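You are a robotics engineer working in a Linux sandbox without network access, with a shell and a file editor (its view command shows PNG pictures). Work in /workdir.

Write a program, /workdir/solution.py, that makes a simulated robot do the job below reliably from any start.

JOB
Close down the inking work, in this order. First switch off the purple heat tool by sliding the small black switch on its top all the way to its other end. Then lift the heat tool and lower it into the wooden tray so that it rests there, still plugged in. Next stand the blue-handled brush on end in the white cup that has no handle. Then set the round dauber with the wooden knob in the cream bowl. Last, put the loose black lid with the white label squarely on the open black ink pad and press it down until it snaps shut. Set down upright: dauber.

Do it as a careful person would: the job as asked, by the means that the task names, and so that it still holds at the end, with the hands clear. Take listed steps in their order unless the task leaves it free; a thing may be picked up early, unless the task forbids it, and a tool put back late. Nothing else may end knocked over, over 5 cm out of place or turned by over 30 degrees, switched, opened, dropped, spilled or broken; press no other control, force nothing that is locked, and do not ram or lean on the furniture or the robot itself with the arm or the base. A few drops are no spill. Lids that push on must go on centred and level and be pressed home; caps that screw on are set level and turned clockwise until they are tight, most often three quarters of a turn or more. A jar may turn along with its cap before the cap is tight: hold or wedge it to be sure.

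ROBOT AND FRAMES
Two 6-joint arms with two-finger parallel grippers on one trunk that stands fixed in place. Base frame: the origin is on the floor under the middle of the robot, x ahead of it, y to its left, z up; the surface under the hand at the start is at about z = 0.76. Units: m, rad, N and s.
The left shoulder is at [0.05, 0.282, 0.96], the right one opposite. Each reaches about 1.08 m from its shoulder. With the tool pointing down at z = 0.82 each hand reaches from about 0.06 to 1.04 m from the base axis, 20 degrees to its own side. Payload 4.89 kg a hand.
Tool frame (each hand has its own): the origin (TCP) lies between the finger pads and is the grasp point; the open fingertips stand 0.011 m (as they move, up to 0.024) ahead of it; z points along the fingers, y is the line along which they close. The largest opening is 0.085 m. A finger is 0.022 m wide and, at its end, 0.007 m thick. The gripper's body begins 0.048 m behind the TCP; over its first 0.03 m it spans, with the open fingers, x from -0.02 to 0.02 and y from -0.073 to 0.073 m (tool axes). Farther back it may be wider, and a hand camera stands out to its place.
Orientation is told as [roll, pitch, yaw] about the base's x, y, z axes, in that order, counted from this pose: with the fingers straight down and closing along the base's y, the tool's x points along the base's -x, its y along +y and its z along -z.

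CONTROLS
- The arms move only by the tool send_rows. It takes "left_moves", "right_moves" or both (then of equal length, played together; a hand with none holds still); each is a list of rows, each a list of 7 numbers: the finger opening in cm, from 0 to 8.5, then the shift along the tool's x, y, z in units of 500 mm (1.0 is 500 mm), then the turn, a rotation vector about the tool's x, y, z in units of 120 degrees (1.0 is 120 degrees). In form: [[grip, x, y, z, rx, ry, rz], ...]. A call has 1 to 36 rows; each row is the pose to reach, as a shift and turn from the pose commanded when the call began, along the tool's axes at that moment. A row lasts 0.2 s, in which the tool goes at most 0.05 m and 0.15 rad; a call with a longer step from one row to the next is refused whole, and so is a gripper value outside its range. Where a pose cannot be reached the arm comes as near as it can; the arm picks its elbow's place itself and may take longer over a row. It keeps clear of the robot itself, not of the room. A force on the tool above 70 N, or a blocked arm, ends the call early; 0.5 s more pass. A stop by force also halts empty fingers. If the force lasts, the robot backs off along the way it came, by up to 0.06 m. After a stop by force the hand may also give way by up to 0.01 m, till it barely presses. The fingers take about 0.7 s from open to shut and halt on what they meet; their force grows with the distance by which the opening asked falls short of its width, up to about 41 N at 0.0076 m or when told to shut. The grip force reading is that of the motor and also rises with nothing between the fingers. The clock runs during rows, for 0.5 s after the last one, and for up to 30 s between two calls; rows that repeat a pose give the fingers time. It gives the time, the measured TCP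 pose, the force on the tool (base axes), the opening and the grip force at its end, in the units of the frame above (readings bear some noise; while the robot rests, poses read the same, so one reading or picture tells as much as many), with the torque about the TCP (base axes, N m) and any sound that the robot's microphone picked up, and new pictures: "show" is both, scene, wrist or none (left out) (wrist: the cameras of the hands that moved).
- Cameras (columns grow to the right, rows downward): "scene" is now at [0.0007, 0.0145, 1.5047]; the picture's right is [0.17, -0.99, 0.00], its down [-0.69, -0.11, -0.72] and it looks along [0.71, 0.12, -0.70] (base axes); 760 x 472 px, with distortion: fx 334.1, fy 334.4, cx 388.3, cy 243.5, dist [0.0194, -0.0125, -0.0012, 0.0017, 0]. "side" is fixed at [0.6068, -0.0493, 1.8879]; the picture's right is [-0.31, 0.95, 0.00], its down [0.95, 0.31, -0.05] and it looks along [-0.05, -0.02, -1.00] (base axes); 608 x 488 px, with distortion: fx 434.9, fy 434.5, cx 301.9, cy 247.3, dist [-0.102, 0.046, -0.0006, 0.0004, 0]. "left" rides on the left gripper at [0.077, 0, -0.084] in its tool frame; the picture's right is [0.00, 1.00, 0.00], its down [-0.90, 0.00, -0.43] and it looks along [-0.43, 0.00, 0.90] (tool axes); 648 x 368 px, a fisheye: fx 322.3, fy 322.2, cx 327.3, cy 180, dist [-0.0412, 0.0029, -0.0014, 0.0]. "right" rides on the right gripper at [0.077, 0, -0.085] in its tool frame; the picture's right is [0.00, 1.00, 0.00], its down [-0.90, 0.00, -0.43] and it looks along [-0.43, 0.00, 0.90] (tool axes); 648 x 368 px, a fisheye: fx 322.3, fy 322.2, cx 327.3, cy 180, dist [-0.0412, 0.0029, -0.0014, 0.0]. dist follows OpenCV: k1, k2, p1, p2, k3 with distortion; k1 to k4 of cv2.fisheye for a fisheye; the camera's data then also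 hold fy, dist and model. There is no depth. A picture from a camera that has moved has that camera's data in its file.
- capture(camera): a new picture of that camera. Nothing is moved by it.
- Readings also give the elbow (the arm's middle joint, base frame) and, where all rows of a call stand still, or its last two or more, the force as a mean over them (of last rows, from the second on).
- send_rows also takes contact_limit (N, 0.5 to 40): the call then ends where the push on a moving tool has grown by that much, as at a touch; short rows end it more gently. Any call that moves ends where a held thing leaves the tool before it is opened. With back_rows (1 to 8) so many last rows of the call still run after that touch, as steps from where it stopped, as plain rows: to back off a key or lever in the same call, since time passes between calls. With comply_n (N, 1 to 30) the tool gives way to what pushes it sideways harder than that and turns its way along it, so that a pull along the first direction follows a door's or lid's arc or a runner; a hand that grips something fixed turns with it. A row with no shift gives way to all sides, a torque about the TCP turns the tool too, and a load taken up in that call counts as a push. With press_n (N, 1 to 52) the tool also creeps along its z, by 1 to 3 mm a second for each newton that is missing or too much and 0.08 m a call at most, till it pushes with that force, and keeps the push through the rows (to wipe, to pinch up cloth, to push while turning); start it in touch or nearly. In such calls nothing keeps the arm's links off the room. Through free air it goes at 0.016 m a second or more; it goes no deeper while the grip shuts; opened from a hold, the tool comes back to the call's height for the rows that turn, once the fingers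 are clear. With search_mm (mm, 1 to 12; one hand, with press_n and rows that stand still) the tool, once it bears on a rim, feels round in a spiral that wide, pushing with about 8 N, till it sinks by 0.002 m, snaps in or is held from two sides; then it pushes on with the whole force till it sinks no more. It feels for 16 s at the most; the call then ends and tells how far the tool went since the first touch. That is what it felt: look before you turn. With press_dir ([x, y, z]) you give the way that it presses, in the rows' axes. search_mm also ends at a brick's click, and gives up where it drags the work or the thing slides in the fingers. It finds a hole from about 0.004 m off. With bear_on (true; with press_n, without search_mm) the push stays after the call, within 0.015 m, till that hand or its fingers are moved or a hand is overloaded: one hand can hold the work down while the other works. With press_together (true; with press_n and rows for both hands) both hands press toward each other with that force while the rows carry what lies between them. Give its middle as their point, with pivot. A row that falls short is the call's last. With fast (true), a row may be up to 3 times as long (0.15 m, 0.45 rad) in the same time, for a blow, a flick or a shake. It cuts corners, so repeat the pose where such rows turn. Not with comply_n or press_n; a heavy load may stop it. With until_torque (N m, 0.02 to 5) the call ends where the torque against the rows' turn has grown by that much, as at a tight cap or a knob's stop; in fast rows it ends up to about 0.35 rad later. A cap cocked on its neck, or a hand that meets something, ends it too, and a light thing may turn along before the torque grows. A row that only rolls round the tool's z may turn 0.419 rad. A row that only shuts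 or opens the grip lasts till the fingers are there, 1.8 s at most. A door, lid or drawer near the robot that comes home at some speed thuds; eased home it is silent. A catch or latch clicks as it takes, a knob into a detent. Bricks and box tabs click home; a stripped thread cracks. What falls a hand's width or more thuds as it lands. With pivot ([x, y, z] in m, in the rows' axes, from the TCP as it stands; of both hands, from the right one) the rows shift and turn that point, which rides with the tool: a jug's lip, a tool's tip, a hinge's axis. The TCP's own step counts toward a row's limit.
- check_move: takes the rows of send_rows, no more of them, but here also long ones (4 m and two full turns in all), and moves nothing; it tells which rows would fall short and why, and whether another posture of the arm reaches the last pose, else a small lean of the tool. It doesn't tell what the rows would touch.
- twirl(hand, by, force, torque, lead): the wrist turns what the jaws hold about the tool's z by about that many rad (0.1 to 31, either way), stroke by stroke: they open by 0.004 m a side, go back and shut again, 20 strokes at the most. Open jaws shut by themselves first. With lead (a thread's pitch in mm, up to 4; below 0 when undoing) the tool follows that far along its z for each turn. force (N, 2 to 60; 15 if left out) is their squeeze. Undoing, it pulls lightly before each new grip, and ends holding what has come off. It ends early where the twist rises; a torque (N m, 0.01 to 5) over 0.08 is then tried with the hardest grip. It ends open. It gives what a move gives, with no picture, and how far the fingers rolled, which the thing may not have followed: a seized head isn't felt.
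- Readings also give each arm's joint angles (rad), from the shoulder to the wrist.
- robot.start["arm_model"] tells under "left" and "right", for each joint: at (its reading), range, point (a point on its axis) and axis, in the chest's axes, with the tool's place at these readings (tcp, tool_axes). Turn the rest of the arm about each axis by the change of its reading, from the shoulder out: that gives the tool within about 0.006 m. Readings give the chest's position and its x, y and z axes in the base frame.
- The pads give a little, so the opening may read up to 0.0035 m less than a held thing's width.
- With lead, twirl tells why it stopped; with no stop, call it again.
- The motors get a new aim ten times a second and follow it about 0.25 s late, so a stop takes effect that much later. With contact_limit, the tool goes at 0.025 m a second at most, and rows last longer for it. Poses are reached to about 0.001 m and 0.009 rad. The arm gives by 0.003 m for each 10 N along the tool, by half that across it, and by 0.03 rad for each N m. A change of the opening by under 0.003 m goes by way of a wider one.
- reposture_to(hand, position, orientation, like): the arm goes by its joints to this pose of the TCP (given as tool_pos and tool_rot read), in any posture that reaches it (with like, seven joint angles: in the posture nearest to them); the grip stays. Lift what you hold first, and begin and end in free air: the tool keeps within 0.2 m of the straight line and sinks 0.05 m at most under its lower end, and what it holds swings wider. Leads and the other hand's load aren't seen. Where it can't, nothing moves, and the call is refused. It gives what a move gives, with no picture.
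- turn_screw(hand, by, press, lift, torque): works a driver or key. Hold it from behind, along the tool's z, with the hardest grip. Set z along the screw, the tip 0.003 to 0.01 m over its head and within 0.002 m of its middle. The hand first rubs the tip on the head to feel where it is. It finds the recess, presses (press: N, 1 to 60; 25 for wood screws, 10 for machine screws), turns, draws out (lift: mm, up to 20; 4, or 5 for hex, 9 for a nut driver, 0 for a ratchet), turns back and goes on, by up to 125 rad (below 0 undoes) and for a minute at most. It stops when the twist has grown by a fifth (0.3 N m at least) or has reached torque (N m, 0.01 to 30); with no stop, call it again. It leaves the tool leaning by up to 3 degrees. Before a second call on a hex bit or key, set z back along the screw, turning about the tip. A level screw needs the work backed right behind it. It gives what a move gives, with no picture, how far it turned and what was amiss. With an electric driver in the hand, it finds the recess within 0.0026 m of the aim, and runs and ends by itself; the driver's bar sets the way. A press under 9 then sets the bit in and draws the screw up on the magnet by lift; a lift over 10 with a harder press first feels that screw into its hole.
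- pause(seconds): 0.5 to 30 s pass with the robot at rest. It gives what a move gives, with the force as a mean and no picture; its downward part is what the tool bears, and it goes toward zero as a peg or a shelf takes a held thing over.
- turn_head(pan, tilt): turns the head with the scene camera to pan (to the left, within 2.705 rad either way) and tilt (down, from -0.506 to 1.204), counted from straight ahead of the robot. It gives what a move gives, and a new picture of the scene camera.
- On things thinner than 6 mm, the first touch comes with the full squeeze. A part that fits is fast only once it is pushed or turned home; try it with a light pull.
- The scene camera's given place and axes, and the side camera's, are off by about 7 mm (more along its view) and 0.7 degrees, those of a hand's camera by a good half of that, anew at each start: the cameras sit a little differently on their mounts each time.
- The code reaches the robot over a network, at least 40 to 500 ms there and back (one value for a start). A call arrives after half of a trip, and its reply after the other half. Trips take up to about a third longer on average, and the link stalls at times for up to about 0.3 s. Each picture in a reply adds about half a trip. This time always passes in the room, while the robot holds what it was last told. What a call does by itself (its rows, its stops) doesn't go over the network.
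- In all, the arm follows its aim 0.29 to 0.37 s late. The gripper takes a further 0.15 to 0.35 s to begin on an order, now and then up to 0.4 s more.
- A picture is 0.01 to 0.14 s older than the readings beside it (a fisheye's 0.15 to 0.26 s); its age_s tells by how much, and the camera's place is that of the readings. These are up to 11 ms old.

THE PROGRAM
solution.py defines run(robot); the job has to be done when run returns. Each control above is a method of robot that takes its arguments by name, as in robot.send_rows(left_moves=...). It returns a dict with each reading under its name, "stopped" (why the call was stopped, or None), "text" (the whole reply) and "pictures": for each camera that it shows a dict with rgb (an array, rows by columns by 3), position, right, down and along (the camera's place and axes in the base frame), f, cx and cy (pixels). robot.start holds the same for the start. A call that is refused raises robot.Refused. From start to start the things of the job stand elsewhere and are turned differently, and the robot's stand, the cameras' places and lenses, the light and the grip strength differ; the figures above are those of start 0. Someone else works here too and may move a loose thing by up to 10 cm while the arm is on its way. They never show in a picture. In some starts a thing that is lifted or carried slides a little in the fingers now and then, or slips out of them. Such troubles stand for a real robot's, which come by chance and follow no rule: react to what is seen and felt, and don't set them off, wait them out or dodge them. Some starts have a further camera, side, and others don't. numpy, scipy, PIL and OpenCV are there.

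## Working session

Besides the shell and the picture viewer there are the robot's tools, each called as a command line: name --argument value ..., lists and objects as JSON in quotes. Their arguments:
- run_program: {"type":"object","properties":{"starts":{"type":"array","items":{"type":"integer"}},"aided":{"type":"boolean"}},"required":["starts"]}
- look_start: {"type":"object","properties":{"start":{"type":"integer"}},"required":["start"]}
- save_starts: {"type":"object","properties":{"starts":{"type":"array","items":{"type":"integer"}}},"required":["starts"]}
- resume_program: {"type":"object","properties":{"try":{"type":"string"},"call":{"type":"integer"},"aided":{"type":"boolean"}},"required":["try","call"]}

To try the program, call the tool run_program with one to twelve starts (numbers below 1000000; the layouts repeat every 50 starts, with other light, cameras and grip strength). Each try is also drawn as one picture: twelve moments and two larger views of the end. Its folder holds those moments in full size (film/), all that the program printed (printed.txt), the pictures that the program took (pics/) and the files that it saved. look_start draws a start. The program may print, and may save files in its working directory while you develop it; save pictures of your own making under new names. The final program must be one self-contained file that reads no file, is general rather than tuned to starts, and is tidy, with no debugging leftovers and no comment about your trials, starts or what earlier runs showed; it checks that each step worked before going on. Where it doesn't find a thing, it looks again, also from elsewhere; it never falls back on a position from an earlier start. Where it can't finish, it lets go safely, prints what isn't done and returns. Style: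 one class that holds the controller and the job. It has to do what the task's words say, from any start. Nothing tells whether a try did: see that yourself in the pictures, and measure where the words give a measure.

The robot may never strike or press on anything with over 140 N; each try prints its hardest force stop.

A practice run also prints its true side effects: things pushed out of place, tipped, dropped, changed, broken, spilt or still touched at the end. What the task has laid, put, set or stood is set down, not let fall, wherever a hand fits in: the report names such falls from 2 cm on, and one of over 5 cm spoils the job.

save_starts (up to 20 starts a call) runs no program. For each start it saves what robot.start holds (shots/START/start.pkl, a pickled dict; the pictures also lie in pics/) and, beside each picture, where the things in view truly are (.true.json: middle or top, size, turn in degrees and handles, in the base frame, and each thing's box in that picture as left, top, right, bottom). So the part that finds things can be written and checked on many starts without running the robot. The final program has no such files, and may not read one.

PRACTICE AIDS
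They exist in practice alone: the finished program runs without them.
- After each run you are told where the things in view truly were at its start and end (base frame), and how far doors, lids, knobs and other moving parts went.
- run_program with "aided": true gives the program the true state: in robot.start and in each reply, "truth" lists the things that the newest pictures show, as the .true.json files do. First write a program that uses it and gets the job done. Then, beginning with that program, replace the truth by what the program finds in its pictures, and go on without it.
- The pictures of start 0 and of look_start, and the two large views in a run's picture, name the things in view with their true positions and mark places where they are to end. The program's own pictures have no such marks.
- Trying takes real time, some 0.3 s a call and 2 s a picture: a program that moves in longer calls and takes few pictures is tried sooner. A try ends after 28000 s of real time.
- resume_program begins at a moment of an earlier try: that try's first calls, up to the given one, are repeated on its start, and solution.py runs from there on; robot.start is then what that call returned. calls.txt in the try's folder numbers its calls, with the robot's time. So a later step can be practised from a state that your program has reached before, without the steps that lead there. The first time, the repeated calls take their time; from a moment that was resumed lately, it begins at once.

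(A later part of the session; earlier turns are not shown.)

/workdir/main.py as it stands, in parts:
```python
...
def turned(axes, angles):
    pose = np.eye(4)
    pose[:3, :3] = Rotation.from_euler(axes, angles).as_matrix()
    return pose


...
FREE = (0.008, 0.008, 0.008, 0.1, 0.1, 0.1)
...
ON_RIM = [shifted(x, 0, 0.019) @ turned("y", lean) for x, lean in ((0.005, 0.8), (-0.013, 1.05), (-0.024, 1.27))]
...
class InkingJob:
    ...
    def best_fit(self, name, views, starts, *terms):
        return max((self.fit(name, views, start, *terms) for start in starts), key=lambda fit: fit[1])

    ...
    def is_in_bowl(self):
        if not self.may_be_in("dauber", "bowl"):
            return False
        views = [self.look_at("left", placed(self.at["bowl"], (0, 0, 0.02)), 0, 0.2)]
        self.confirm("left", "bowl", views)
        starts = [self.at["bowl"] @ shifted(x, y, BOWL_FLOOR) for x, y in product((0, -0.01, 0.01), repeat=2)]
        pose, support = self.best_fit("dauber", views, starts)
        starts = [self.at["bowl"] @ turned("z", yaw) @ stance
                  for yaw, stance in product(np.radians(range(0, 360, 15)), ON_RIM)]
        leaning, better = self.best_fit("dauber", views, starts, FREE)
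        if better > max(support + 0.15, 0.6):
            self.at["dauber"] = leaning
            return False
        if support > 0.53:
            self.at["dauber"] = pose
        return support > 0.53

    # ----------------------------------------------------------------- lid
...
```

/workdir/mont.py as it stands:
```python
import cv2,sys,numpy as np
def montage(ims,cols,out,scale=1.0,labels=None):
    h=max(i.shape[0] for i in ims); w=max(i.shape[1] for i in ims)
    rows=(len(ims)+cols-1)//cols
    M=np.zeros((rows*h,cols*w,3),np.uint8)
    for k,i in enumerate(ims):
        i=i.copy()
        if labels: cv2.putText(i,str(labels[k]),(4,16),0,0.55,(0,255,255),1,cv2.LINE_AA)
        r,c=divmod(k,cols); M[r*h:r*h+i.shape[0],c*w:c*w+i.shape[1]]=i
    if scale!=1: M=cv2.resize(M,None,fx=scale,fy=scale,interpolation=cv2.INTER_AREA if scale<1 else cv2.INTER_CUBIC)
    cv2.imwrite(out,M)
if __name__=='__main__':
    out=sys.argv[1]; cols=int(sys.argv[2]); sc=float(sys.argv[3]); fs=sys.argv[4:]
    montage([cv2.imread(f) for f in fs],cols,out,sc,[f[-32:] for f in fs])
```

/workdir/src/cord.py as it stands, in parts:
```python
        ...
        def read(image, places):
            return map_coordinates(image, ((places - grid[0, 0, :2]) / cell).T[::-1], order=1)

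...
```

```bash
cd /workdir && cp main_v9.py solution.py; for d in runs/057_*; do echo == $d; sed -n '/STEP stow/,$p' $d/log.txt | grep -E "Trouble|DROP|MOVED|STOP|SWITCH NOW|RESULT|Error|touch|ROLL|END|TWIST" | cut -c1-130 | head -30; done
```

```text
== runs/057_start88
   ROLL 0 err [ 0.5 -0.6  0. ] -0.3 tilt 0
   DROP heat tool 0.19 [ 801.4 -221.   848.3]
   SWITCH NOW heat tool switch c 90 0.0 -> 0.0003
   MOVED heat tool [0.827, -0.201, 0.788] 176.0 -> [0.827, -0.217, 0.788] 174.0 0
Trouble: injected drop.
   SWITCH NOW heat tool switch c 91 0.0003 -> 0.0004
   STOP stopped in row 1 (right hand): the held thing left the tool; the commanded pose is now the measured one
Trouble: stopped in row 1 (right hand): the held thing left the tool; the commanded pose is now the measured one.
Trouble: the heat tool was not seen at its place.
   ROLL 0 err [ 0.2 -0.7  0. ] 0.5 tilt 0
   touch 0.6 True
   SWITCH NOW heat tool switch c 143 0.0004 -> -0.0
   TWIST -0.008 spin -0.23
   touch 3.4 True
   ROLL 0 err [ 0.8  0.4 -2.9] -0.8 tilt 1
RESULT stow_tool True
END heat tool switch moved 244 turned 0 [0.569, -0.195, 0.828] None 0.0
END heat tool moved 231 turned 1 [0.582, -0.196, 0.796] 1 
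== runs/057_start90
   ROLL 0 err [ 0.1 -0.4  0. ] -0.2 tilt 0
   DROP heat tool 0.1 [ 791.9 -308.3  847.7]
   SWITCH NOW heat tool switch c 87 -0.0 -> 0.0006
Trouble: injected drop.
   STOP stopped in row 1 (right hand): the held thing left the tool; the commanded pose is now the measured one
Trouble: stopped in row 1 (right hand): the held thing left the tool; the commanded pose is now the measured one.
Trouble: the heat tool was not seen at its place.
   ROLL 0 err [ 0.8  1.  -0.8] -0.4 tilt 0
   touch 0.3 True
   SWITCH NOW heat tool switch c 139 0.0006 -> -0.0
   MOVED heat tool [0.796, -0.295, 0.788] -107.0 -> [0.796, -0.3, 0.788] -108.0 0
   TWIST 0.005 spin 1.64
   touch 0.1 True
   ROLL 0 err [ 1.7 -0.7  1. ] 0.7 tilt 0
RESULT stow_tool True
END heat tool switch moved 352 turned 0 [0.492, -0.128, 0.826] None 0.0
END heat tool moved 363 turned 50 [0.486, -0.116, 0.794] 0 
== runs/057_start91
   ROLL 0 err [1.2 1.7 0. ] -0.3 tilt 0
   DROP heat tool 0.58 [ 685.2 -192.2  925.9]
   SWITCH NOW heat tool switch c 87 0.0 -> 0.0001
   MOVED white tag [0.74, -0.21, 0.76] -96.0 -> [0.748, -0.206, 0.76] -97.0 0
   MOVED kraft backing card [0.735, -0.351, 0.76] -86.0 -> [0.736, -0.343, 0.76] -86.0 0
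Trouble: injected drop.
Trouble: the heat tool was not seen at its place.
   ROLL 0 err [0.3 1.4 0. ] -0.3 tilt 0
   touch 0.1 True
   SWITCH NOW heat tool switch c 138 0.0001 -> -0.0
   TWIST 0.008 spin -0.69
   touch -0.8 True
   ROLL 0 err [-0.2  1.3  1. ] 0.2 tilt 0
RESULT stow_tool True
END heat tool switch moved 262 turned 0 [0.541, -0.135, 0.826] None 0.0
END heat tool moved 275 turned 73 [0.529, -0.129, 0.794] 0 
END white tag moved 9 turned 1 [0.748, -0.207, 0.76] 0 
END kraft backing card moved 5 turned 0 [0.737, -0.346, 0.76] 0 
== runs/057_start93
   ROLL 0 err [-1.4  1.2  0. ] -0.4 tilt 0
   DROP heat tool 0.56 [ 661.4 -228.4  927. ]
   SWITCH NOW heat tool switch c 88 0.0 -> 0.0079
   MOVED tray for finished cards [0.511, -0.171, 0.772] -21.0 -> [0.501, -0.168, 0.772] -24.0 0
   MOVED white tag [0.74, -0.26, 0.76] -96.0 -> [0.746, -0.261, 0.76] -91.0 0
Trouble: injected drop.
Trouble: the heat tool was not seen at its place.
   ROLL 0 err [-2.2  0.6 -1.4] -0.5 tilt 7
   SWITCH NOW heat tool switch c 138 0.0079 -> 0.008
   touch 1.2 True
   SWITCH NOW heat tool switch c 139 0.008 -> 0.0081
   SWITCH NOW heat tool switch c 140 0.0081 -> -0.0
   MOVED heat tool [0.671, -0.253, 0.792] -179.0 -> [0.665, -0.253, 0.792] -179.0 7
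   MOVED tray for finished cards [0.501, -0.168, 0.772] -24.0 -> [0.496, -0.167, 0.772] -25.0 0
   TWIST -0.011 spin 2.46
   touch 4.8 True
   ROLL -86 err [-0.6 -0.6  0.1] 0.6 tilt 16
   ROLL 0 err [ 0.2  1.2 -1.8] 0.6 tilt 16
Trouble: the tray was not seen at its place.
   ROLL -117 err [-1.2  0.2  0.7] 0.7 tilt 16
   ROLL 0 err [-0.4  1.8 -2.2] 0.7 tilt 16
   TWIST -0.008 spin -0.69
   touch 1.3 True
   ROLL 0 err [-0.1  1.3  0. ] 0.9 tilt 4
RESULT stow_tool True
END heat tool switch moved 331 turned 0 [0.501, -0.17, 0.827] None 0.0
END heat tool moved 346 turned 24 [0.488, -0.167, 0.795] 4 
END tray for finished cards moved 15 turned 4 [0.497, -0.167, 0.772] 0 
END white tag moved 6 turned 5 [0.746, -0.261, 0.76] 0 
```

```bash
cd /workdir && python - <<'E'
s=open('main.py').read()
def rep(a,b):
    global s
    assert s.count(a)==1,(s.count(a),a)
    s=s.replace(a,b)
rep("""        starts = [self.at["bowl"] @ turned("z", yaw) @ stance
                  for yaw, stance in product(np.radians(range(0, 360, 15)), ON_RIM)]
        leaning, better = self.best_fit("dauber", views, starts, FREE)
        if better > max(support + 0.15, 0.6):
            self.at["dauber"] = leaning
            return False
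        if support > 0.53:
            self.at["dauber"] = pose
        return support > 0.53
""","""        upright = support > 0.53
        if not upright:
            starts = [self.at["bowl"] @ turned("z", yaw) @ stance
                      for yaw, stance in product(np.radians(range(0, 360, 15)), ON_RIM)]
            pose, support = self.best_fit("dauber", views, starts, FREE)
        if upright or support > 0.6:
            self.at["dauber"] = pose
        return upright
""")
open('main.py','w').write(s)
E
cp main.py main_v10.py; cp main.py solution.py; diff main_v9.py solution.py; awk 'length>120' solution.py; python -m pyflakes solution.py 2>&1 | head -3; python -c "import solution"
```

```text
148a149,150
> # Poses in the bowl in which the dauber leans on its rim.
> ON_RIM = [shifted(x, 0, 0.019) @ turned("y", lean) for x, lean in ((0.005, 0.8), (-0.013, 1.05), (-0.024, 1.27))]
195a198
>         self.jolted = set()
247a251
>                 self.jolted.add(name)
858c862,863
<         grip = shifted(place if support > 0.6 else SWITCH_ON) @ grip
---
>         place = place if support > 0.6 else SWITCH_ON
>         grip, stroke = shifted(place) @ grip, np.clip(SWITCH_OFF + 0.008 - place, 0.006, 0.017)
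864c869,870
<         self.move(hand, shifted(*self.at[name][:3, 0] * 0.017) @ self.tool(hand), 0.002)
---
>         self.move(hand, shifted(*self.at[name][:3, 0] * stroke) @ self.tool(hand), 0.002)
>         self.jolted.discard(name)
897c903,906
<         """Pick the heat tool up and carry it over the tray; if it lies on its side, grip it beside the switch."""
---
>         """Pick the heat tool up and carry it over the tray; if it lies on its side, grip it beside the switch.
> 
>         A fall can jolt the switch by less than the camera can tell, so it is then slid home again.
>         """
910a920,921
>             if name in self.jolted:
>                 self.switch_off()
968c979
<         if support > 0.6 and place < SWITCH_OFF - 0.004:
---
>         if name in self.jolted or (support > 0.6 and place < SWITCH_OFF - 0.004):
1021c1032,1034
<         pose, support = self.best_fit("brush", views, [*starts, self.at.get("brush", starts[0])], FREE)
---
>         pose, _ = self.best_fit("brush", views, [*starts, self.at.get("brush", starts[0])], FREE)
>         starts = [pose @ turned("x", roll) for roll in np.radians(range(0, 360, 45))]
>         pose, support = self.best_fit("brush", views, starts, FREE)
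1023c1036
<         inside = support > 0.55 and abs(pose[2, 0]) > 0.6 and norm(foot) < 0.042
---
>         inside = support > 0.6 and abs(pose[2, 0]) > 0.6 and norm(foot) < 0.042
1072c1085,1090
<         if support > 0.53:
---
>         upright = support > 0.53
>         if not upright:
>             starts = [self.at["bowl"] @ turned("z", yaw) @ stance
>                       for yaw, stance in product(np.radians(range(0, 360, 15)), ON_RIM)]
>             pose, support = self.best_fit("dauber", views, starts, FREE)
>         if upright or support > 0.6:
1074c1092
<         return support > 0.53
---
>         return upright
python3.13: No module named pyflakes
```

run_program --starts '[45,46,47,48,49]'

```text
start 45: the program ran to its end; ended at 475 s after 260 calls; force stops 0; side effects: none; picture: runs/058_start45/film.png
truly, at the start (base frame, m): heat tool switch middle [0.757, -0.373, 0.82], slid to 0.012 (shut 0.0, open 0.012); heat tool middle [0.758, -0.374, 0.788], turned 106.0 degrees; tray for finished cards middle [0.58, -0.18, 0.772], turned -90.0 degrees; wash brush middle [0.48, 0.034, 0.765], turned -82.0 degrees; rinsing cup middle [0.579, 0.008, 0.8], turned 81.0 degrees; ink dauber middle [0.81, 0.191, 0.814], turned -90.0 degrees; dye bowl middle [0.446, 0.205, 0.782], turned -5.0 degrees; black ink pad middle [0.81, 0.191, 0.771], turned -74.0 degrees; square acrylic block middle [0.702, 0.178, 0.77], turned -77.0 degrees; long lettering stamp middle [0.702, 0.178, 0.764], turned 103.0 degrees; pink ledger card middle [0.766, 0.383, 0.763], turned -82.0 degrees; heat tool cord middle [0.56, -0.379, 0.769]; small monogram stamp middle [0.878, 0.151, 0.764], turned -106.0 degrees; white tag middle [0.69, -0.26, 0.76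], turned -96.0 degrees; ink pad lid middle [0.72, -0.04, 0.766], turned -90.0 degrees; grey pear stamp middle [0.89, 0.105, 0.765], turned -90.0 degrees
truly, at the end (base frame, m): heat tool switch middle [0.581, -0.187, 0.826], slid to 0.0 (shut 0.0, open 0.012); heat tool middle [0.58, -0.173, 0.794], turned -90.0 degrees; tray for finished cards middle [0.58, -0.18, 0.772], turned -90.0 degrees; wash brush middle [0.574, -0.021, 0.848], turned -100.0 degrees; rinsing cup middle [0.579, 0.008, 0.8], turned 81.0 degrees; ink dauber middle [0.447, 0.207, 0.802], turned -90.0 degrees; dye bowl middle [0.446, 0.205, 0.782], turned -5.0 degrees; black ink pad middle [0.811, 0.19, 0.771], turned -74.0 degrees; heat tool cord middle [0.529, -0.437, 0.768]
truly, parts that move: heat tool switch slides from 0 (shut) to 12 (open) mm: 12 at the start, -0 to 12 on the way, 0 at the end
Trouble: the brush slipped out of the fingers.
Trouble: stopped in row 1 (left hand): the held thing left the tool; the commanded pose is now the measured one.
Trouble: the brush was not seen at its place.

start 46: the program ran to its end; ended at 482 s after 230 calls; force stops 0; side effects: none; picture: runs/058_start46/film.png
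truly, at the start (base frame, m): heat tool switch middle [0.75, -0.289, 0.82], slid to 0.012 (shut 0.0, open 0.012); heat tool middle [0.75, -0.289, 0.788], turned -134.0 degrees; tray for finished cards middle [0.493, -0.077, 0.772], turned 164.0 degrees; wash brush middle [0.434, 0.29, 0.765], turned -138.0 degrees; rinsing cup middle [0.374, 0.156, 0.8], turned -100.0 degrees; ink dauber middle [0.76, 0.241, 0.814], turned -90.0 degrees; dye bowl middle [0.539, 0.481, 0.782], turned -86.0 degrees; black ink pad middle [0.76, 0.241, 0.771], turned -74.0 degrees; heat tool plug middle [0.795, -0.423, 0.835], turned 180.0 degrees; kraft backing card middle [0.635, -0.35, 0.76], turned -86.0 degrees; white tag middle [0.64, -0.21, 0.76], turned -96.0 degrees; heat tool cord middle [0.527, -0.411, 0.765]; task lamp plug middle [0.905, -0.423, 0.835], turned 180.0 degrees; square acrylic block middle [0.652, 0.228, 0.77], turned -77.0 degrees; long lettering stamp middle [0.652, 0.228, 0.764], turned 103.0 degrees; paste pot lid middle [0.92, -0.185, 0.788], turned -90.0 degrees
truly, at the end (base frame, m): heat tool switch middle [0.49, -0.072, 0.827], slid to 0.0 (shut 0.0, open 0.012); heat tool middle [0.502, -0.077, 0.795], turned 164.0 degrees; tray for finished cards middle [0.494, -0.077, 0.772], turned 164.0 degrees; wash brush middle [0.396, 0.163, 0.838], turned -164.0 degrees; rinsing cup middle [0.374, 0.156, 0.8], turned -100.0 degrees; ink dauber middle [0.54, 0.482, 0.802], turned -45.0 degrees; dye bowl middle [0.539, 0.481, 0.782], turned -86.0 degrees; black ink pad middle [0.759, 0.242, 0.771], turned -73.0 degrees; heat tool cord middle [0.43, -0.324, 0.755]; kraft backing card middle [0.635, -0.35, 0.76], turned -86.0 degrees
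truly, parts that move: heat tool switch slides from 0 (shut) to 12 (open) mm: 12 at the start, -0 to 12 on the way, 0 at the end

start 47: the program ran to its end; ended at 449 s after 254 calls; force stops 0; side effects: none; picture: runs/058_start47/film.png
truly, at the start (base frame, m): heat tool switch middle [0.795, -0.277, 0.82], slid to 0.012 (shut 0.0, open 0.012); heat tool middle [0.796, -0.277, 0.788], turned 168.0 degrees; tray for finished cards middle [0.48, -0.123, 0.772], turned -156.0 degrees; wash brush middle [0.439, 0.056, 0.765], turned -29.0 degrees; rinsing cup middle [0.486, 0.186, 0.8], turned 89.0 degrees; ink dauber middle [0.81, 0.241, 0.814], turned -90.0 degrees; dye bowl middle [0.503, 0.317, 0.782], turned 106.0 degrees; black ink pad middle [0.81, 0.241, 0.771], turned -74.0 degrees; white tag middle [0.69, -0.21, 0.76], turned -96.0 degrees; square acrylic block middle [0.702, 0.228, 0.77], turned -77.0 degrees; heat tool cord middle [0.549, -0.377, 0.764]; long lettering stamp middle [0.702, 0.228, 0.764], turned 103.0 degrees; kraft backing card middle [0.685, -0.35, 0.76], turned -86.0 degrees; ink pad lid middle [0.72, 0.01, 0.766], turned -90.0 degrees; pink ledger card middle [0.766, 0.433, 0.763], turned -82.0 degrees; heat tool plug middle [0.845, -0.423, 0.835], turned 180.0 degrees
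truly, at the end (base frame, m): heat tool switch middle [0.478, -0.122, 0.828], slid to 0.0 (shut 0.0, open 0.012); heat tool middle [0.49, -0.117, 0.796], turned -157.0 degrees; tray for finished cards middle [0.482, -0.122, 0.772], turned -156.0 degrees; wash brush middle [0.507, 0.173, 0.839], turned -30.0 degrees; rinsing cup middle [0.486, 0.186, 0.8], turned 89.0 degrees; ink dauber middle [0.502, 0.317, 0.802], turned -90.0 degrees; dye bowl middle [0.503, 0.317, 0.782], turned 106.0 degrees; black ink pad middle [0.81, 0.24, 0.771], turned -74.0 degrees; heat tool cord middle [0.475, -0.395, 0.761]
truly, parts that move: heat tool switch slides from 0 (shut) to 12 (open) mm: 12 at the start, -0 to 12 on the way, 0 at the end
Trouble: the lid slipped out of the fingers.
Trouble: the lid was not seen at its place.

start 48: the program ran to its end; ended at 385 s after 230 calls; force stops 0; side effects: none; picture: runs/058_start48/film.png
truly, at the start (base frame, m): heat tool switch middle [0.816, -0.296, 0.82], slid to 0.012 (shut 0.0, open 0.012); heat tool middle [0.815, -0.296, 0.788], turned -37.0 degrees; tray for finished cards middle [0.551, -0.124, 0.772], turned 140.0 degrees; wash brush middle [0.419, 0.297, 0.765], turned -81.0 degrees; rinsing cup middle [0.535, 0.083, 0.8], turned -124.0 degrees; ink dauber middle [0.809, 0.191, 0.814], turned -90.0 degrees; dye bowl middle [0.599, 0.355, 0.782], turned 160.0 degrees; black ink pad middle [0.809, 0.191, 0.771], turned -74.0 degrees; square acrylic block middle [0.702, 0.179, 0.77], turned -77.0 degrees; long lettering stamp middle [0.702, 0.179, 0.764], turned 103.0 degrees; white tag middle [0.69, -0.26, 0.76], turned -96.0 degrees; pink ledger card middle [0.765, 0.383, 0.763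], turned -82.0 degrees; ink pad lid middle [0.72, -0.04, 0.766], turned -90.0 degrees; scrap paper sheet middle [0.805, 0.422, 0.763]; kraft backing card middle [0.685, -0.4, 0.76], turned -86.0 degrees; heat tool cord middle [0.666, -0.44, 0.766]
truly, at the end (base frame, m): heat tool switch middle [0.555, -0.127, 0.826], slid to -0.0 (shut 0.0, open 0.012); heat tool middle [0.545, -0.118, 0.794], turned -40.0 degrees; tray for finished cards middle [0.55, -0.123, 0.772], turned 140.0 degrees; wash brush middle [0.559, 0.085, 0.838], turned 2.0 degrees; rinsing cup middle [0.535, 0.083, 0.8], turned -124.0 degrees; ink dauber middle [0.598, 0.355, 0.802], turned -90.0 degrees; dye bowl middle [0.599, 0.355, 0.782], turned 160.0 degrees; black ink pad middle [0.811, 0.191, 0.771], turned -74.0 degrees; heat tool cord middle [0.551, -0.429, 0.765]
truly, parts that move: heat tool switch slides from 0 (shut) to 12 (open) mm: 12 at the start, -0 to 12 on the way, -0 at the end

start 49: the program ran to its end; ended at 434 s after 226 calls; force stops 0; side effects: none; picture: runs/058_start49/film.png
truly, at the start (base frame, m): heat tool switch middle [0.785, -0.386, 0.82], slid to 0.012 (shut 0.0, open 0.012); heat tool middle [0.785, -0.385, 0.788], turned -131.0 degrees; tray for finished cards middle [0.55, -0.236, 0.772], turned 95.0 degrees; wash brush middle [0.393, -0.071, 0.765], turned -91.0 degrees; rinsing cup middle [0.46, 0.124, 0.8], turned -165.0 degrees; ink dauber middle [0.81, 0.141, 0.814], turned -90.0 degrees; dye bowl middle [0.539, 0.377, 0.782], turned 5.0 degrees; black ink pad middle [0.81, 0.141, 0.771], turned -74.0 degrees; square acrylic block middle [0.702, 0.128, 0.77], turned -77.0 degrees; long lettering stamp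 middle [0.702, 0.128, 0.764], turned 103.0 degrees; white tag middle [0.69, -0.31, 0.76], turned -96.0 degrees; heat tool cord middle [0.576, -0.511, 0.765]; kraft backing card middle [0.684, -0.45, 0.76], turned -86.0 degrees; pink ledger card middle [0.766, 0.333, 0.763], turned -82.0 degrees
truly, at the end (base frame, m): heat tool switch middle [0.55, -0.238, 0.828], slid to 0.0 (shut 0.0, open 0.012); heat tool middle [0.549, -0.225, 0.796], turned -85.0 degrees; tray for finished cards middle [0.55, -0.235, 0.772], turned 95.0 degrees; wash brush middle [0.484, 0.12, 0.838], turned -11.0 degrees; rinsing cup middle [0.46, 0.124, 0.8], turned -165.0 degrees; ink dauber middle [0.541, 0.377, 0.802], turned -90.0 degrees; dye bowl middle [0.539, 0.377, 0.782], turned 5.0 degrees; black ink pad middle [0.81, 0.141, 0.771], turned -74.0 degrees; heat tool cord middle [0.551, -0.491, 0.766]
truly, parts that move: heat tool switch slides from 0 (shut) to 12 (open) mm: 12 at the start, -0 to 12 on the way, 0 at the end
```

run_program --starts '[7103,7214,7322,7431,7543]'

```text
start 7103: the program ran to its end; ended at 458 s after 252 calls; force stops 0; side effects: none; picture: runs/059_start7103/film.png
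truly, at the start (base frame, m): heat tool switch middle [0.89, -0.286, 0.82], slid to 0.012 (shut 0.0, open 0.012); heat tool middle [0.89, -0.285, 0.788], turned -64.0 degrees; tray for finished cards middle [0.621, -0.082, 0.772], turned -112.0 degrees; wash brush middle [0.489, 0.015, 0.765], turned 94.0 degrees; rinsing cup middle [0.797, 0.063, 0.8], turned -97.0 degrees; ink dauber middle [0.86, 0.191, 0.814], turned -90.0 degrees; dye bowl middle [0.63, 0.465, 0.782], turned -172.0 degrees; black ink pad middle [0.86, 0.191, 0.771], turned -74.0 degrees; square acrylic block middle [0.752, 0.178, 0.77], turned -77.0 degrees; long lettering stamp middle [0.752, 0.178, 0.764], turned 103.0 degrees; pink ledger card middle [0.816, 0.383, 0.763], turned -82.0 degrees; scrap paper sheet middle [0.856, 0.422, 0.763]; white tag middle [0.74, -0.26, 0.76], turned -96.0 degrees; small monogram stamp middle [0.928, 0.151, 0.764], turned -106.0 degrees; kraft backing card middle [0.735, -0.4, 0.76], turned -86.0 degrees; heat tool cord middle [0.692, -0.44, 0.765]
truly, at the end (base frame, m): heat tool switch middle [0.619, -0.086, 0.827], slid to 0.0 (shut 0.0, open 0.012); heat tool middle [0.624, -0.074, 0.795], turned -112.0 degrees; tray for finished cards middle [0.621, -0.082, 0.772], turned -112.0 degrees; wash brush middle [0.825, 0.053, 0.851], turned -18.0 degrees; rinsing cup middle [0.797, 0.063, 0.8], turned -97.0 degrees; ink dauber middle [0.629, 0.463, 0.802], turned -45.0 degrees; dye bowl middle [0.63, 0.465, 0.782], turned -172.0 degrees; black ink pad middle [0.858, 0.193, 0.771], turned -73.0 degrees; heat tool cord middle [0.551, -0.435, 0.724]
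truly, parts that move: heat tool switch slides from 0 (shut) to 12 (open) mm: 12 at the start, -0 to 12 on the way, 0 at the end
Trouble: the brush slipped out of the fingers.
Trouble: the brush was not seen at its place.

start 7214: the program ran to its end; ended at 390 s after 234 calls; force stops 0; side effects: none; picture: runs/059_start7214/film.png
truly, at the start (base frame, m): heat tool switch middle [0.801, -0.33, 0.82], slid to 0.012 (shut 0.0, open 0.012); heat tool middle [0.801, -0.329, 0.788], turned -76.0 degrees; tray for finished cards middle [0.556, -0.194, 0.772], turned 13.0 degrees; wash brush middle [0.646, 0.02, 0.765], turned -13.0 degrees; rinsing cup middle [0.484, 0.042, 0.8], turned 77.0 degrees; ink dauber middle [0.86, 0.141, 0.814], turned -90.0 degrees; dye bowl middle [0.601, 0.21, 0.782], turned 9.0 degrees; black ink pad middle [0.86, 0.141, 0.771], turned -74.0 degrees; white tag middle [0.74, -0.31, 0.76], turned -96.0 degrees; kraft backing card middle [0.735, -0.45, 0.76], turned -86.0 degrees; heat tool cord middle [0.655, -0.502, 0.765]; ink pad lid middle [0.77, -0.09, 0.766], turned -90.0 degrees; heat tool plug middle [0.895, -0.523, 0.835], turned 180.0 degrees; wooden stamp middle [0.95, -0.195, 0.772], turned -10.0 degrees; long acrylic block middle [0.92, -0.1, 0.765], turned -6.0 degrees
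truly, at the end (base frame, m): heat tool switch middle [0.552, -0.189, 0.827], slid to 0.0 (shut 0.0, open 0.012); heat tool middle [0.566, -0.189, 0.796], turned -166.0 degrees; tray for finished cards middle [0.557, -0.193, 0.772], turned 13.0 degrees; wash brush middle [0.51, 0.028, 0.849], turned -28.0 degrees; rinsing cup middle [0.484, 0.042, 0.8], turned 77.0 degrees; ink dauber middle [0.6, 0.21, 0.802], turned -90.0 degrees; dye bowl middle [0.601, 0.21, 0.782], turned 9.0 degrees; black ink pad middle [0.862, 0.14, 0.771], turned -75.0 degrees; heat tool cord middle [0.555, -0.467, 0.769]
truly, parts that move: heat tool switch slides from 0 (shut) to 12 (open) mm: 12 at the start, -0 to 12 on the way, 0 at the end

start 7322: the program ran to its end; ended at 488 s after 295 calls; force stops 0; side effects: none; picture: runs/059_start7322/film.png
truly, at the start (base frame, m): heat tool switch middle [0.825, -0.285, 0.82], slid to 0.012 (shut 0.0, open 0.012); heat tool middle [0.826, -0.284, 0.788], turned -116.0 degrees; tray for finished cards middle [0.468, -0.189, 0.772], turned 166.0 degrees; wash brush middle [0.517, 0.318, 0.765], turned 14.0 degrees; rinsing cup middle [0.582, 0.197, 0.8], turned -168.0 degrees; ink dauber middle [0.81, 0.191, 0.814], turned -90.0 degrees; dye bowl middle [0.553, 0.435, 0.782], turned 34.0 degrees; black ink pad middle [0.81, 0.191, 0.771], turned -74.0 degrees; square acrylic block middle [0.702, 0.178, 0.77], turned -77.0 degrees; long lettering stamp middle [0.702, 0.178, 0.764], turned 103.0 degrees; pink ledger card middle [0.766, 0.383, 0.763], turned -82.0 degrees; white tag middle [0.69, -0.26, 0.76], turned -96.0 degrees; kraft backing card middle [0.685, -0.4, 0.76], turned -86.0 degrees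; scrap paper sheet middle [0.806, 0.422, 0.763]; heat tool cord middle [0.599, -0.452, 0.765]; small monogram stamp middle [0.878, 0.151, 0.764], turned -106.0 degrees
truly, at the end (base frame, m): heat tool switch middle [0.467, -0.183, 0.828], slid to 0.0 (shut 0.0, open 0.012); heat tool middle [0.478, -0.191, 0.797], turned 167.0 degrees; tray for finished cards middle [0.469, -0.189, 0.772], turned 166.0 degrees; wash brush middle [0.61, 0.189, 0.849], turned -16.0 degrees; rinsing cup middle [0.582, 0.197, 0.8], turned -168.0 degrees; ink dauber middle [0.553, 0.435, 0.802], turned -90.0 degrees; dye bowl middle [0.553, 0.435, 0.782], turned 34.0 degrees; black ink pad middle [0.81, 0.192, 0.771], turned -74.0 degrees; heat tool cord middle [0.483, -0.396, 0.778]
truly, parts that move: heat tool switch slides from 0 (shut) to 12 (open) mm: 12 at the start, -0 to 12 on the way, 0 at the end
Trouble: the heat tool slipped out of the fingers.
Trouble: the heat tool was not seen at its place.

start 7431: the program ran to its end; ended at 392 s after 228 calls; force stops 0; side effects: none; picture: runs/059_start7431/film.png
truly, at the start (base frame, m): heat tool switch middle [0.751, -0.24, 0.82], slid to 0.012 (shut 0.0, open 0.012); heat tool middle [0.751, -0.239, 0.788], turned -104.0 degrees; tray for finished cards middle [0.551, -0.174, 0.772], turned -173.0 degrees; wash brush middle [0.466, 0.211, 0.765], turned 74.0 degrees; rinsing cup middle [0.619, 0.063, 0.8], turned -12.0 degrees; ink dauber middle [0.81, 0.191, 0.814], turned -90.0 degrees; dye bowl middle [0.503, 0.396, 0.782], turned 179.0 degrees; black ink pad middle [0.81, 0.191, 0.771], turned -74.0 degrees; white tag middle [0.69, -0.26, 0.76], turned -96.0 degrees; square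 acrylic block middle [0.702, 0.178, 0.77], turned -77.0 degrees; heat tool cord middle [0.584, -0.444, 0.765]; long lettering stamp middle [0.702, 0.178, 0.764], turned 103.0 degrees
truly, at the end (base frame, m): heat tool switch middle [0.547, -0.169, 0.828], slid to 0.0 (shut 0.0, open 0.012); heat tool middle [0.56, -0.171, 0.796], turned -172.0 degrees; tray for finished cards middle [0.551, -0.174, 0.772], turned -173.0 degrees; wash brush middle [0.64, 0.083, 0.848], turned 44.0 degrees; rinsing cup middle [0.619, 0.063, 0.8], turned -12.0 degrees; ink dauber middle [0.502, 0.397, 0.802], turned -90.0 degrees; dye bowl middle [0.503, 0.396, 0.782], turned 179.0 degrees; black ink pad middle [0.811, 0.19, 0.771], turned -74.0 degrees; heat tool cord middle [0.487, -0.404, 0.761]
truly, parts that move: heat tool switch slides from 0 (shut) to 12 (open) mm: 12 at the start, -0 to 12 on the way, 0 at the end

start 7543: the program ran to its end; ended at 413 s after 231 calls; force stops 0; side effects: none; picture: runs/059_start7543/film.png
truly, at the start (base frame, m): heat tool switch middle [0.819, -0.263, 0.82], slid to 0.012 (shut 0.0, open 0.012); heat tool middle [0.82, -0.264, 0.788], turned 131.0 degrees; tray for finished cards middle [0.511, -0.171, 0.772], turned -21.0 degrees; wash brush middle [0.501, 0.04, 0.765], turned 2.0 degrees; rinsing cup middle [0.629, 0.136, 0.8], turned -152.0 degrees; ink dauber middle [0.86, 0.191, 0.814], turned -90.0 degrees; dye bowl middle [0.586, 0.418, 0.782], turned -80.0 degrees; black ink pad middle [0.86, 0.191, 0.771], turned -74.0 degrees; heat tool cord middle [0.6, -0.375, 0.769]; square acrylic block middle [0.752, 0.178, 0.77], turned -77.0 degrees; long lettering stamp middle [0.752, 0.178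, 0.764], turned 103.0 degrees; white tag middle [0.74, -0.26, 0.76], turned -96.0 degrees; ink pad lid middle [0.77, -0.04, 0.766], turned -90.0 degrees; pink ledger card middle [0.816, 0.383, 0.763], turned -82.0 degrees; kraft backing card middle [0.735, -0.4, 0.76], turned -86.0 degrees
truly, at the end (base frame, m): heat tool switch middle [0.515, -0.173, 0.826], slid to -0.0 (shut 0.0, open 0.012); heat tool middle [0.503, -0.17, 0.794], turned -21.0 degrees; tray for finished cards middle [0.51, -0.171, 0.772], turned -21.0 degrees; wash brush middle [0.657, 0.127, 0.849], turned -13.0 degrees; rinsing cup middle [0.629, 0.136, 0.8], turned -152.0 degrees; ink dauber middle [0.586, 0.418, 0.802], turned -91.0 degrees; dye bowl middle [0.586, 0.418, 0.782], turned -80.0 degrees; black ink pad middle [0.862, 0.191, 0.771], turned -73.0 degrees; heat tool cord middle [0.604, -0.436, 0.765]
truly, parts that move: heat tool switch slides from 0 (shut) to 12 (open) mm: 12 at the start, -0 to 12 on the way, -0 at the end
```

```bash
cd /workdir && python -c "
import cv2,glob
from mont import montage
ds=sorted(glob.glob('runs/058_*'))+sorted(glob.glob('runs/059_*'))
L=[d.split('start')[1] for d in ds]
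montage([cv2.resize(cv2.imread(d+'/film.png')[420:560,1020:1260],None,fx=2.2,fy=2.2,interpolation=cv2.INTER_CUBIC) for d in ds],3,'v/a.png',1.0,L)
montage([cv2.imread(sorted(glob.glob(d+'/pics/*_left.png'))[-1])[40:340,150:500] for d in ds],5,'v/b.png',0.9,L)
"; cmp solution.py main_v10.py && echo same
```

```text
same
```

View /workdir/v/a.png

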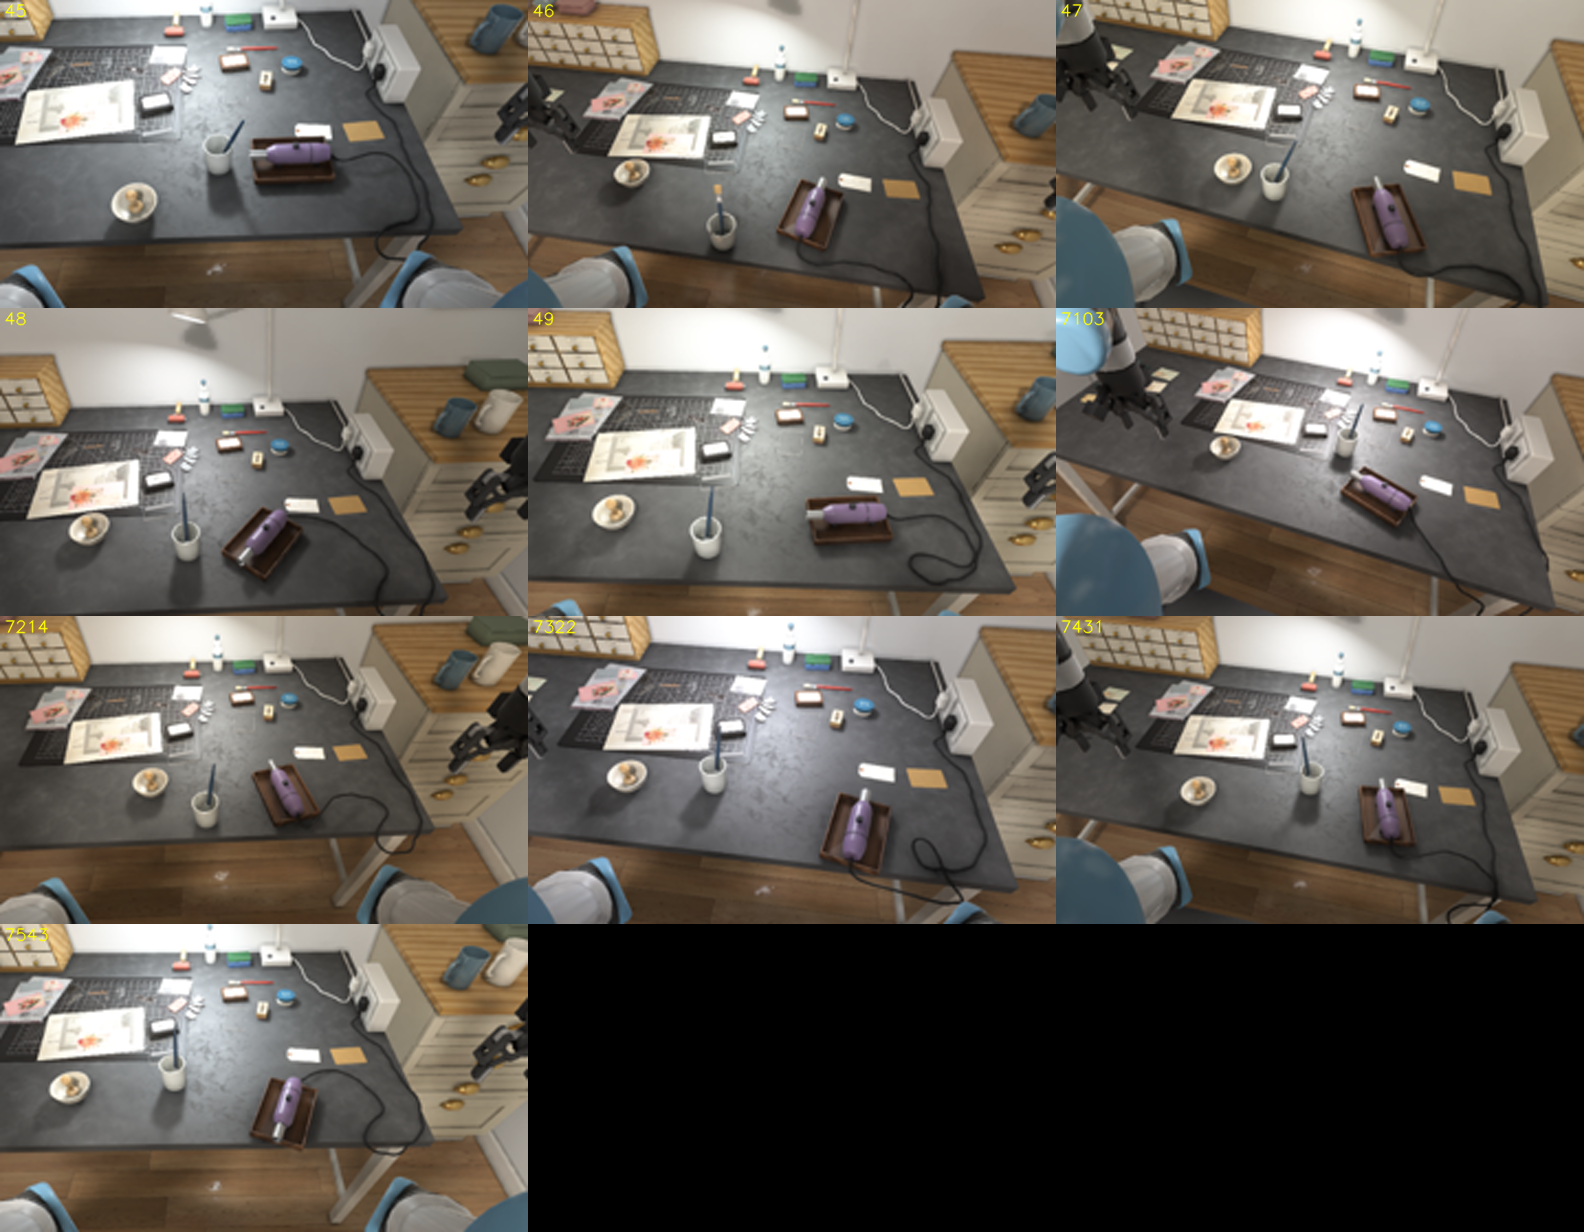

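View /workdir/v/b.png

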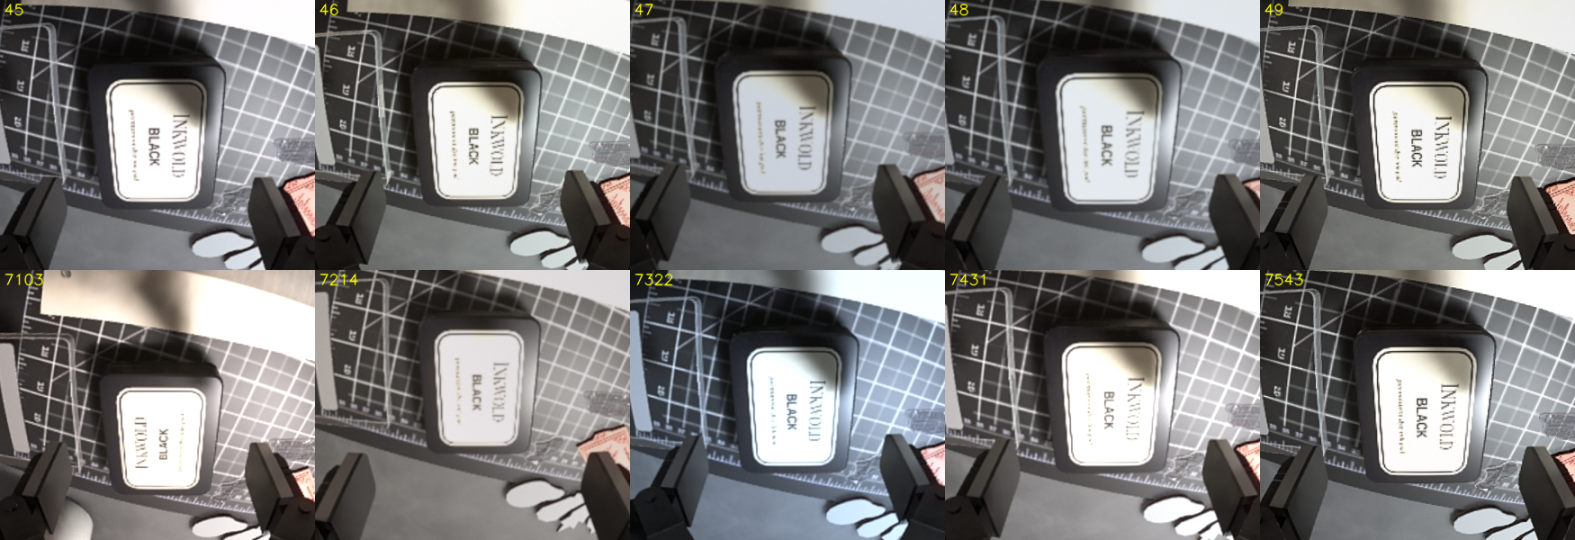

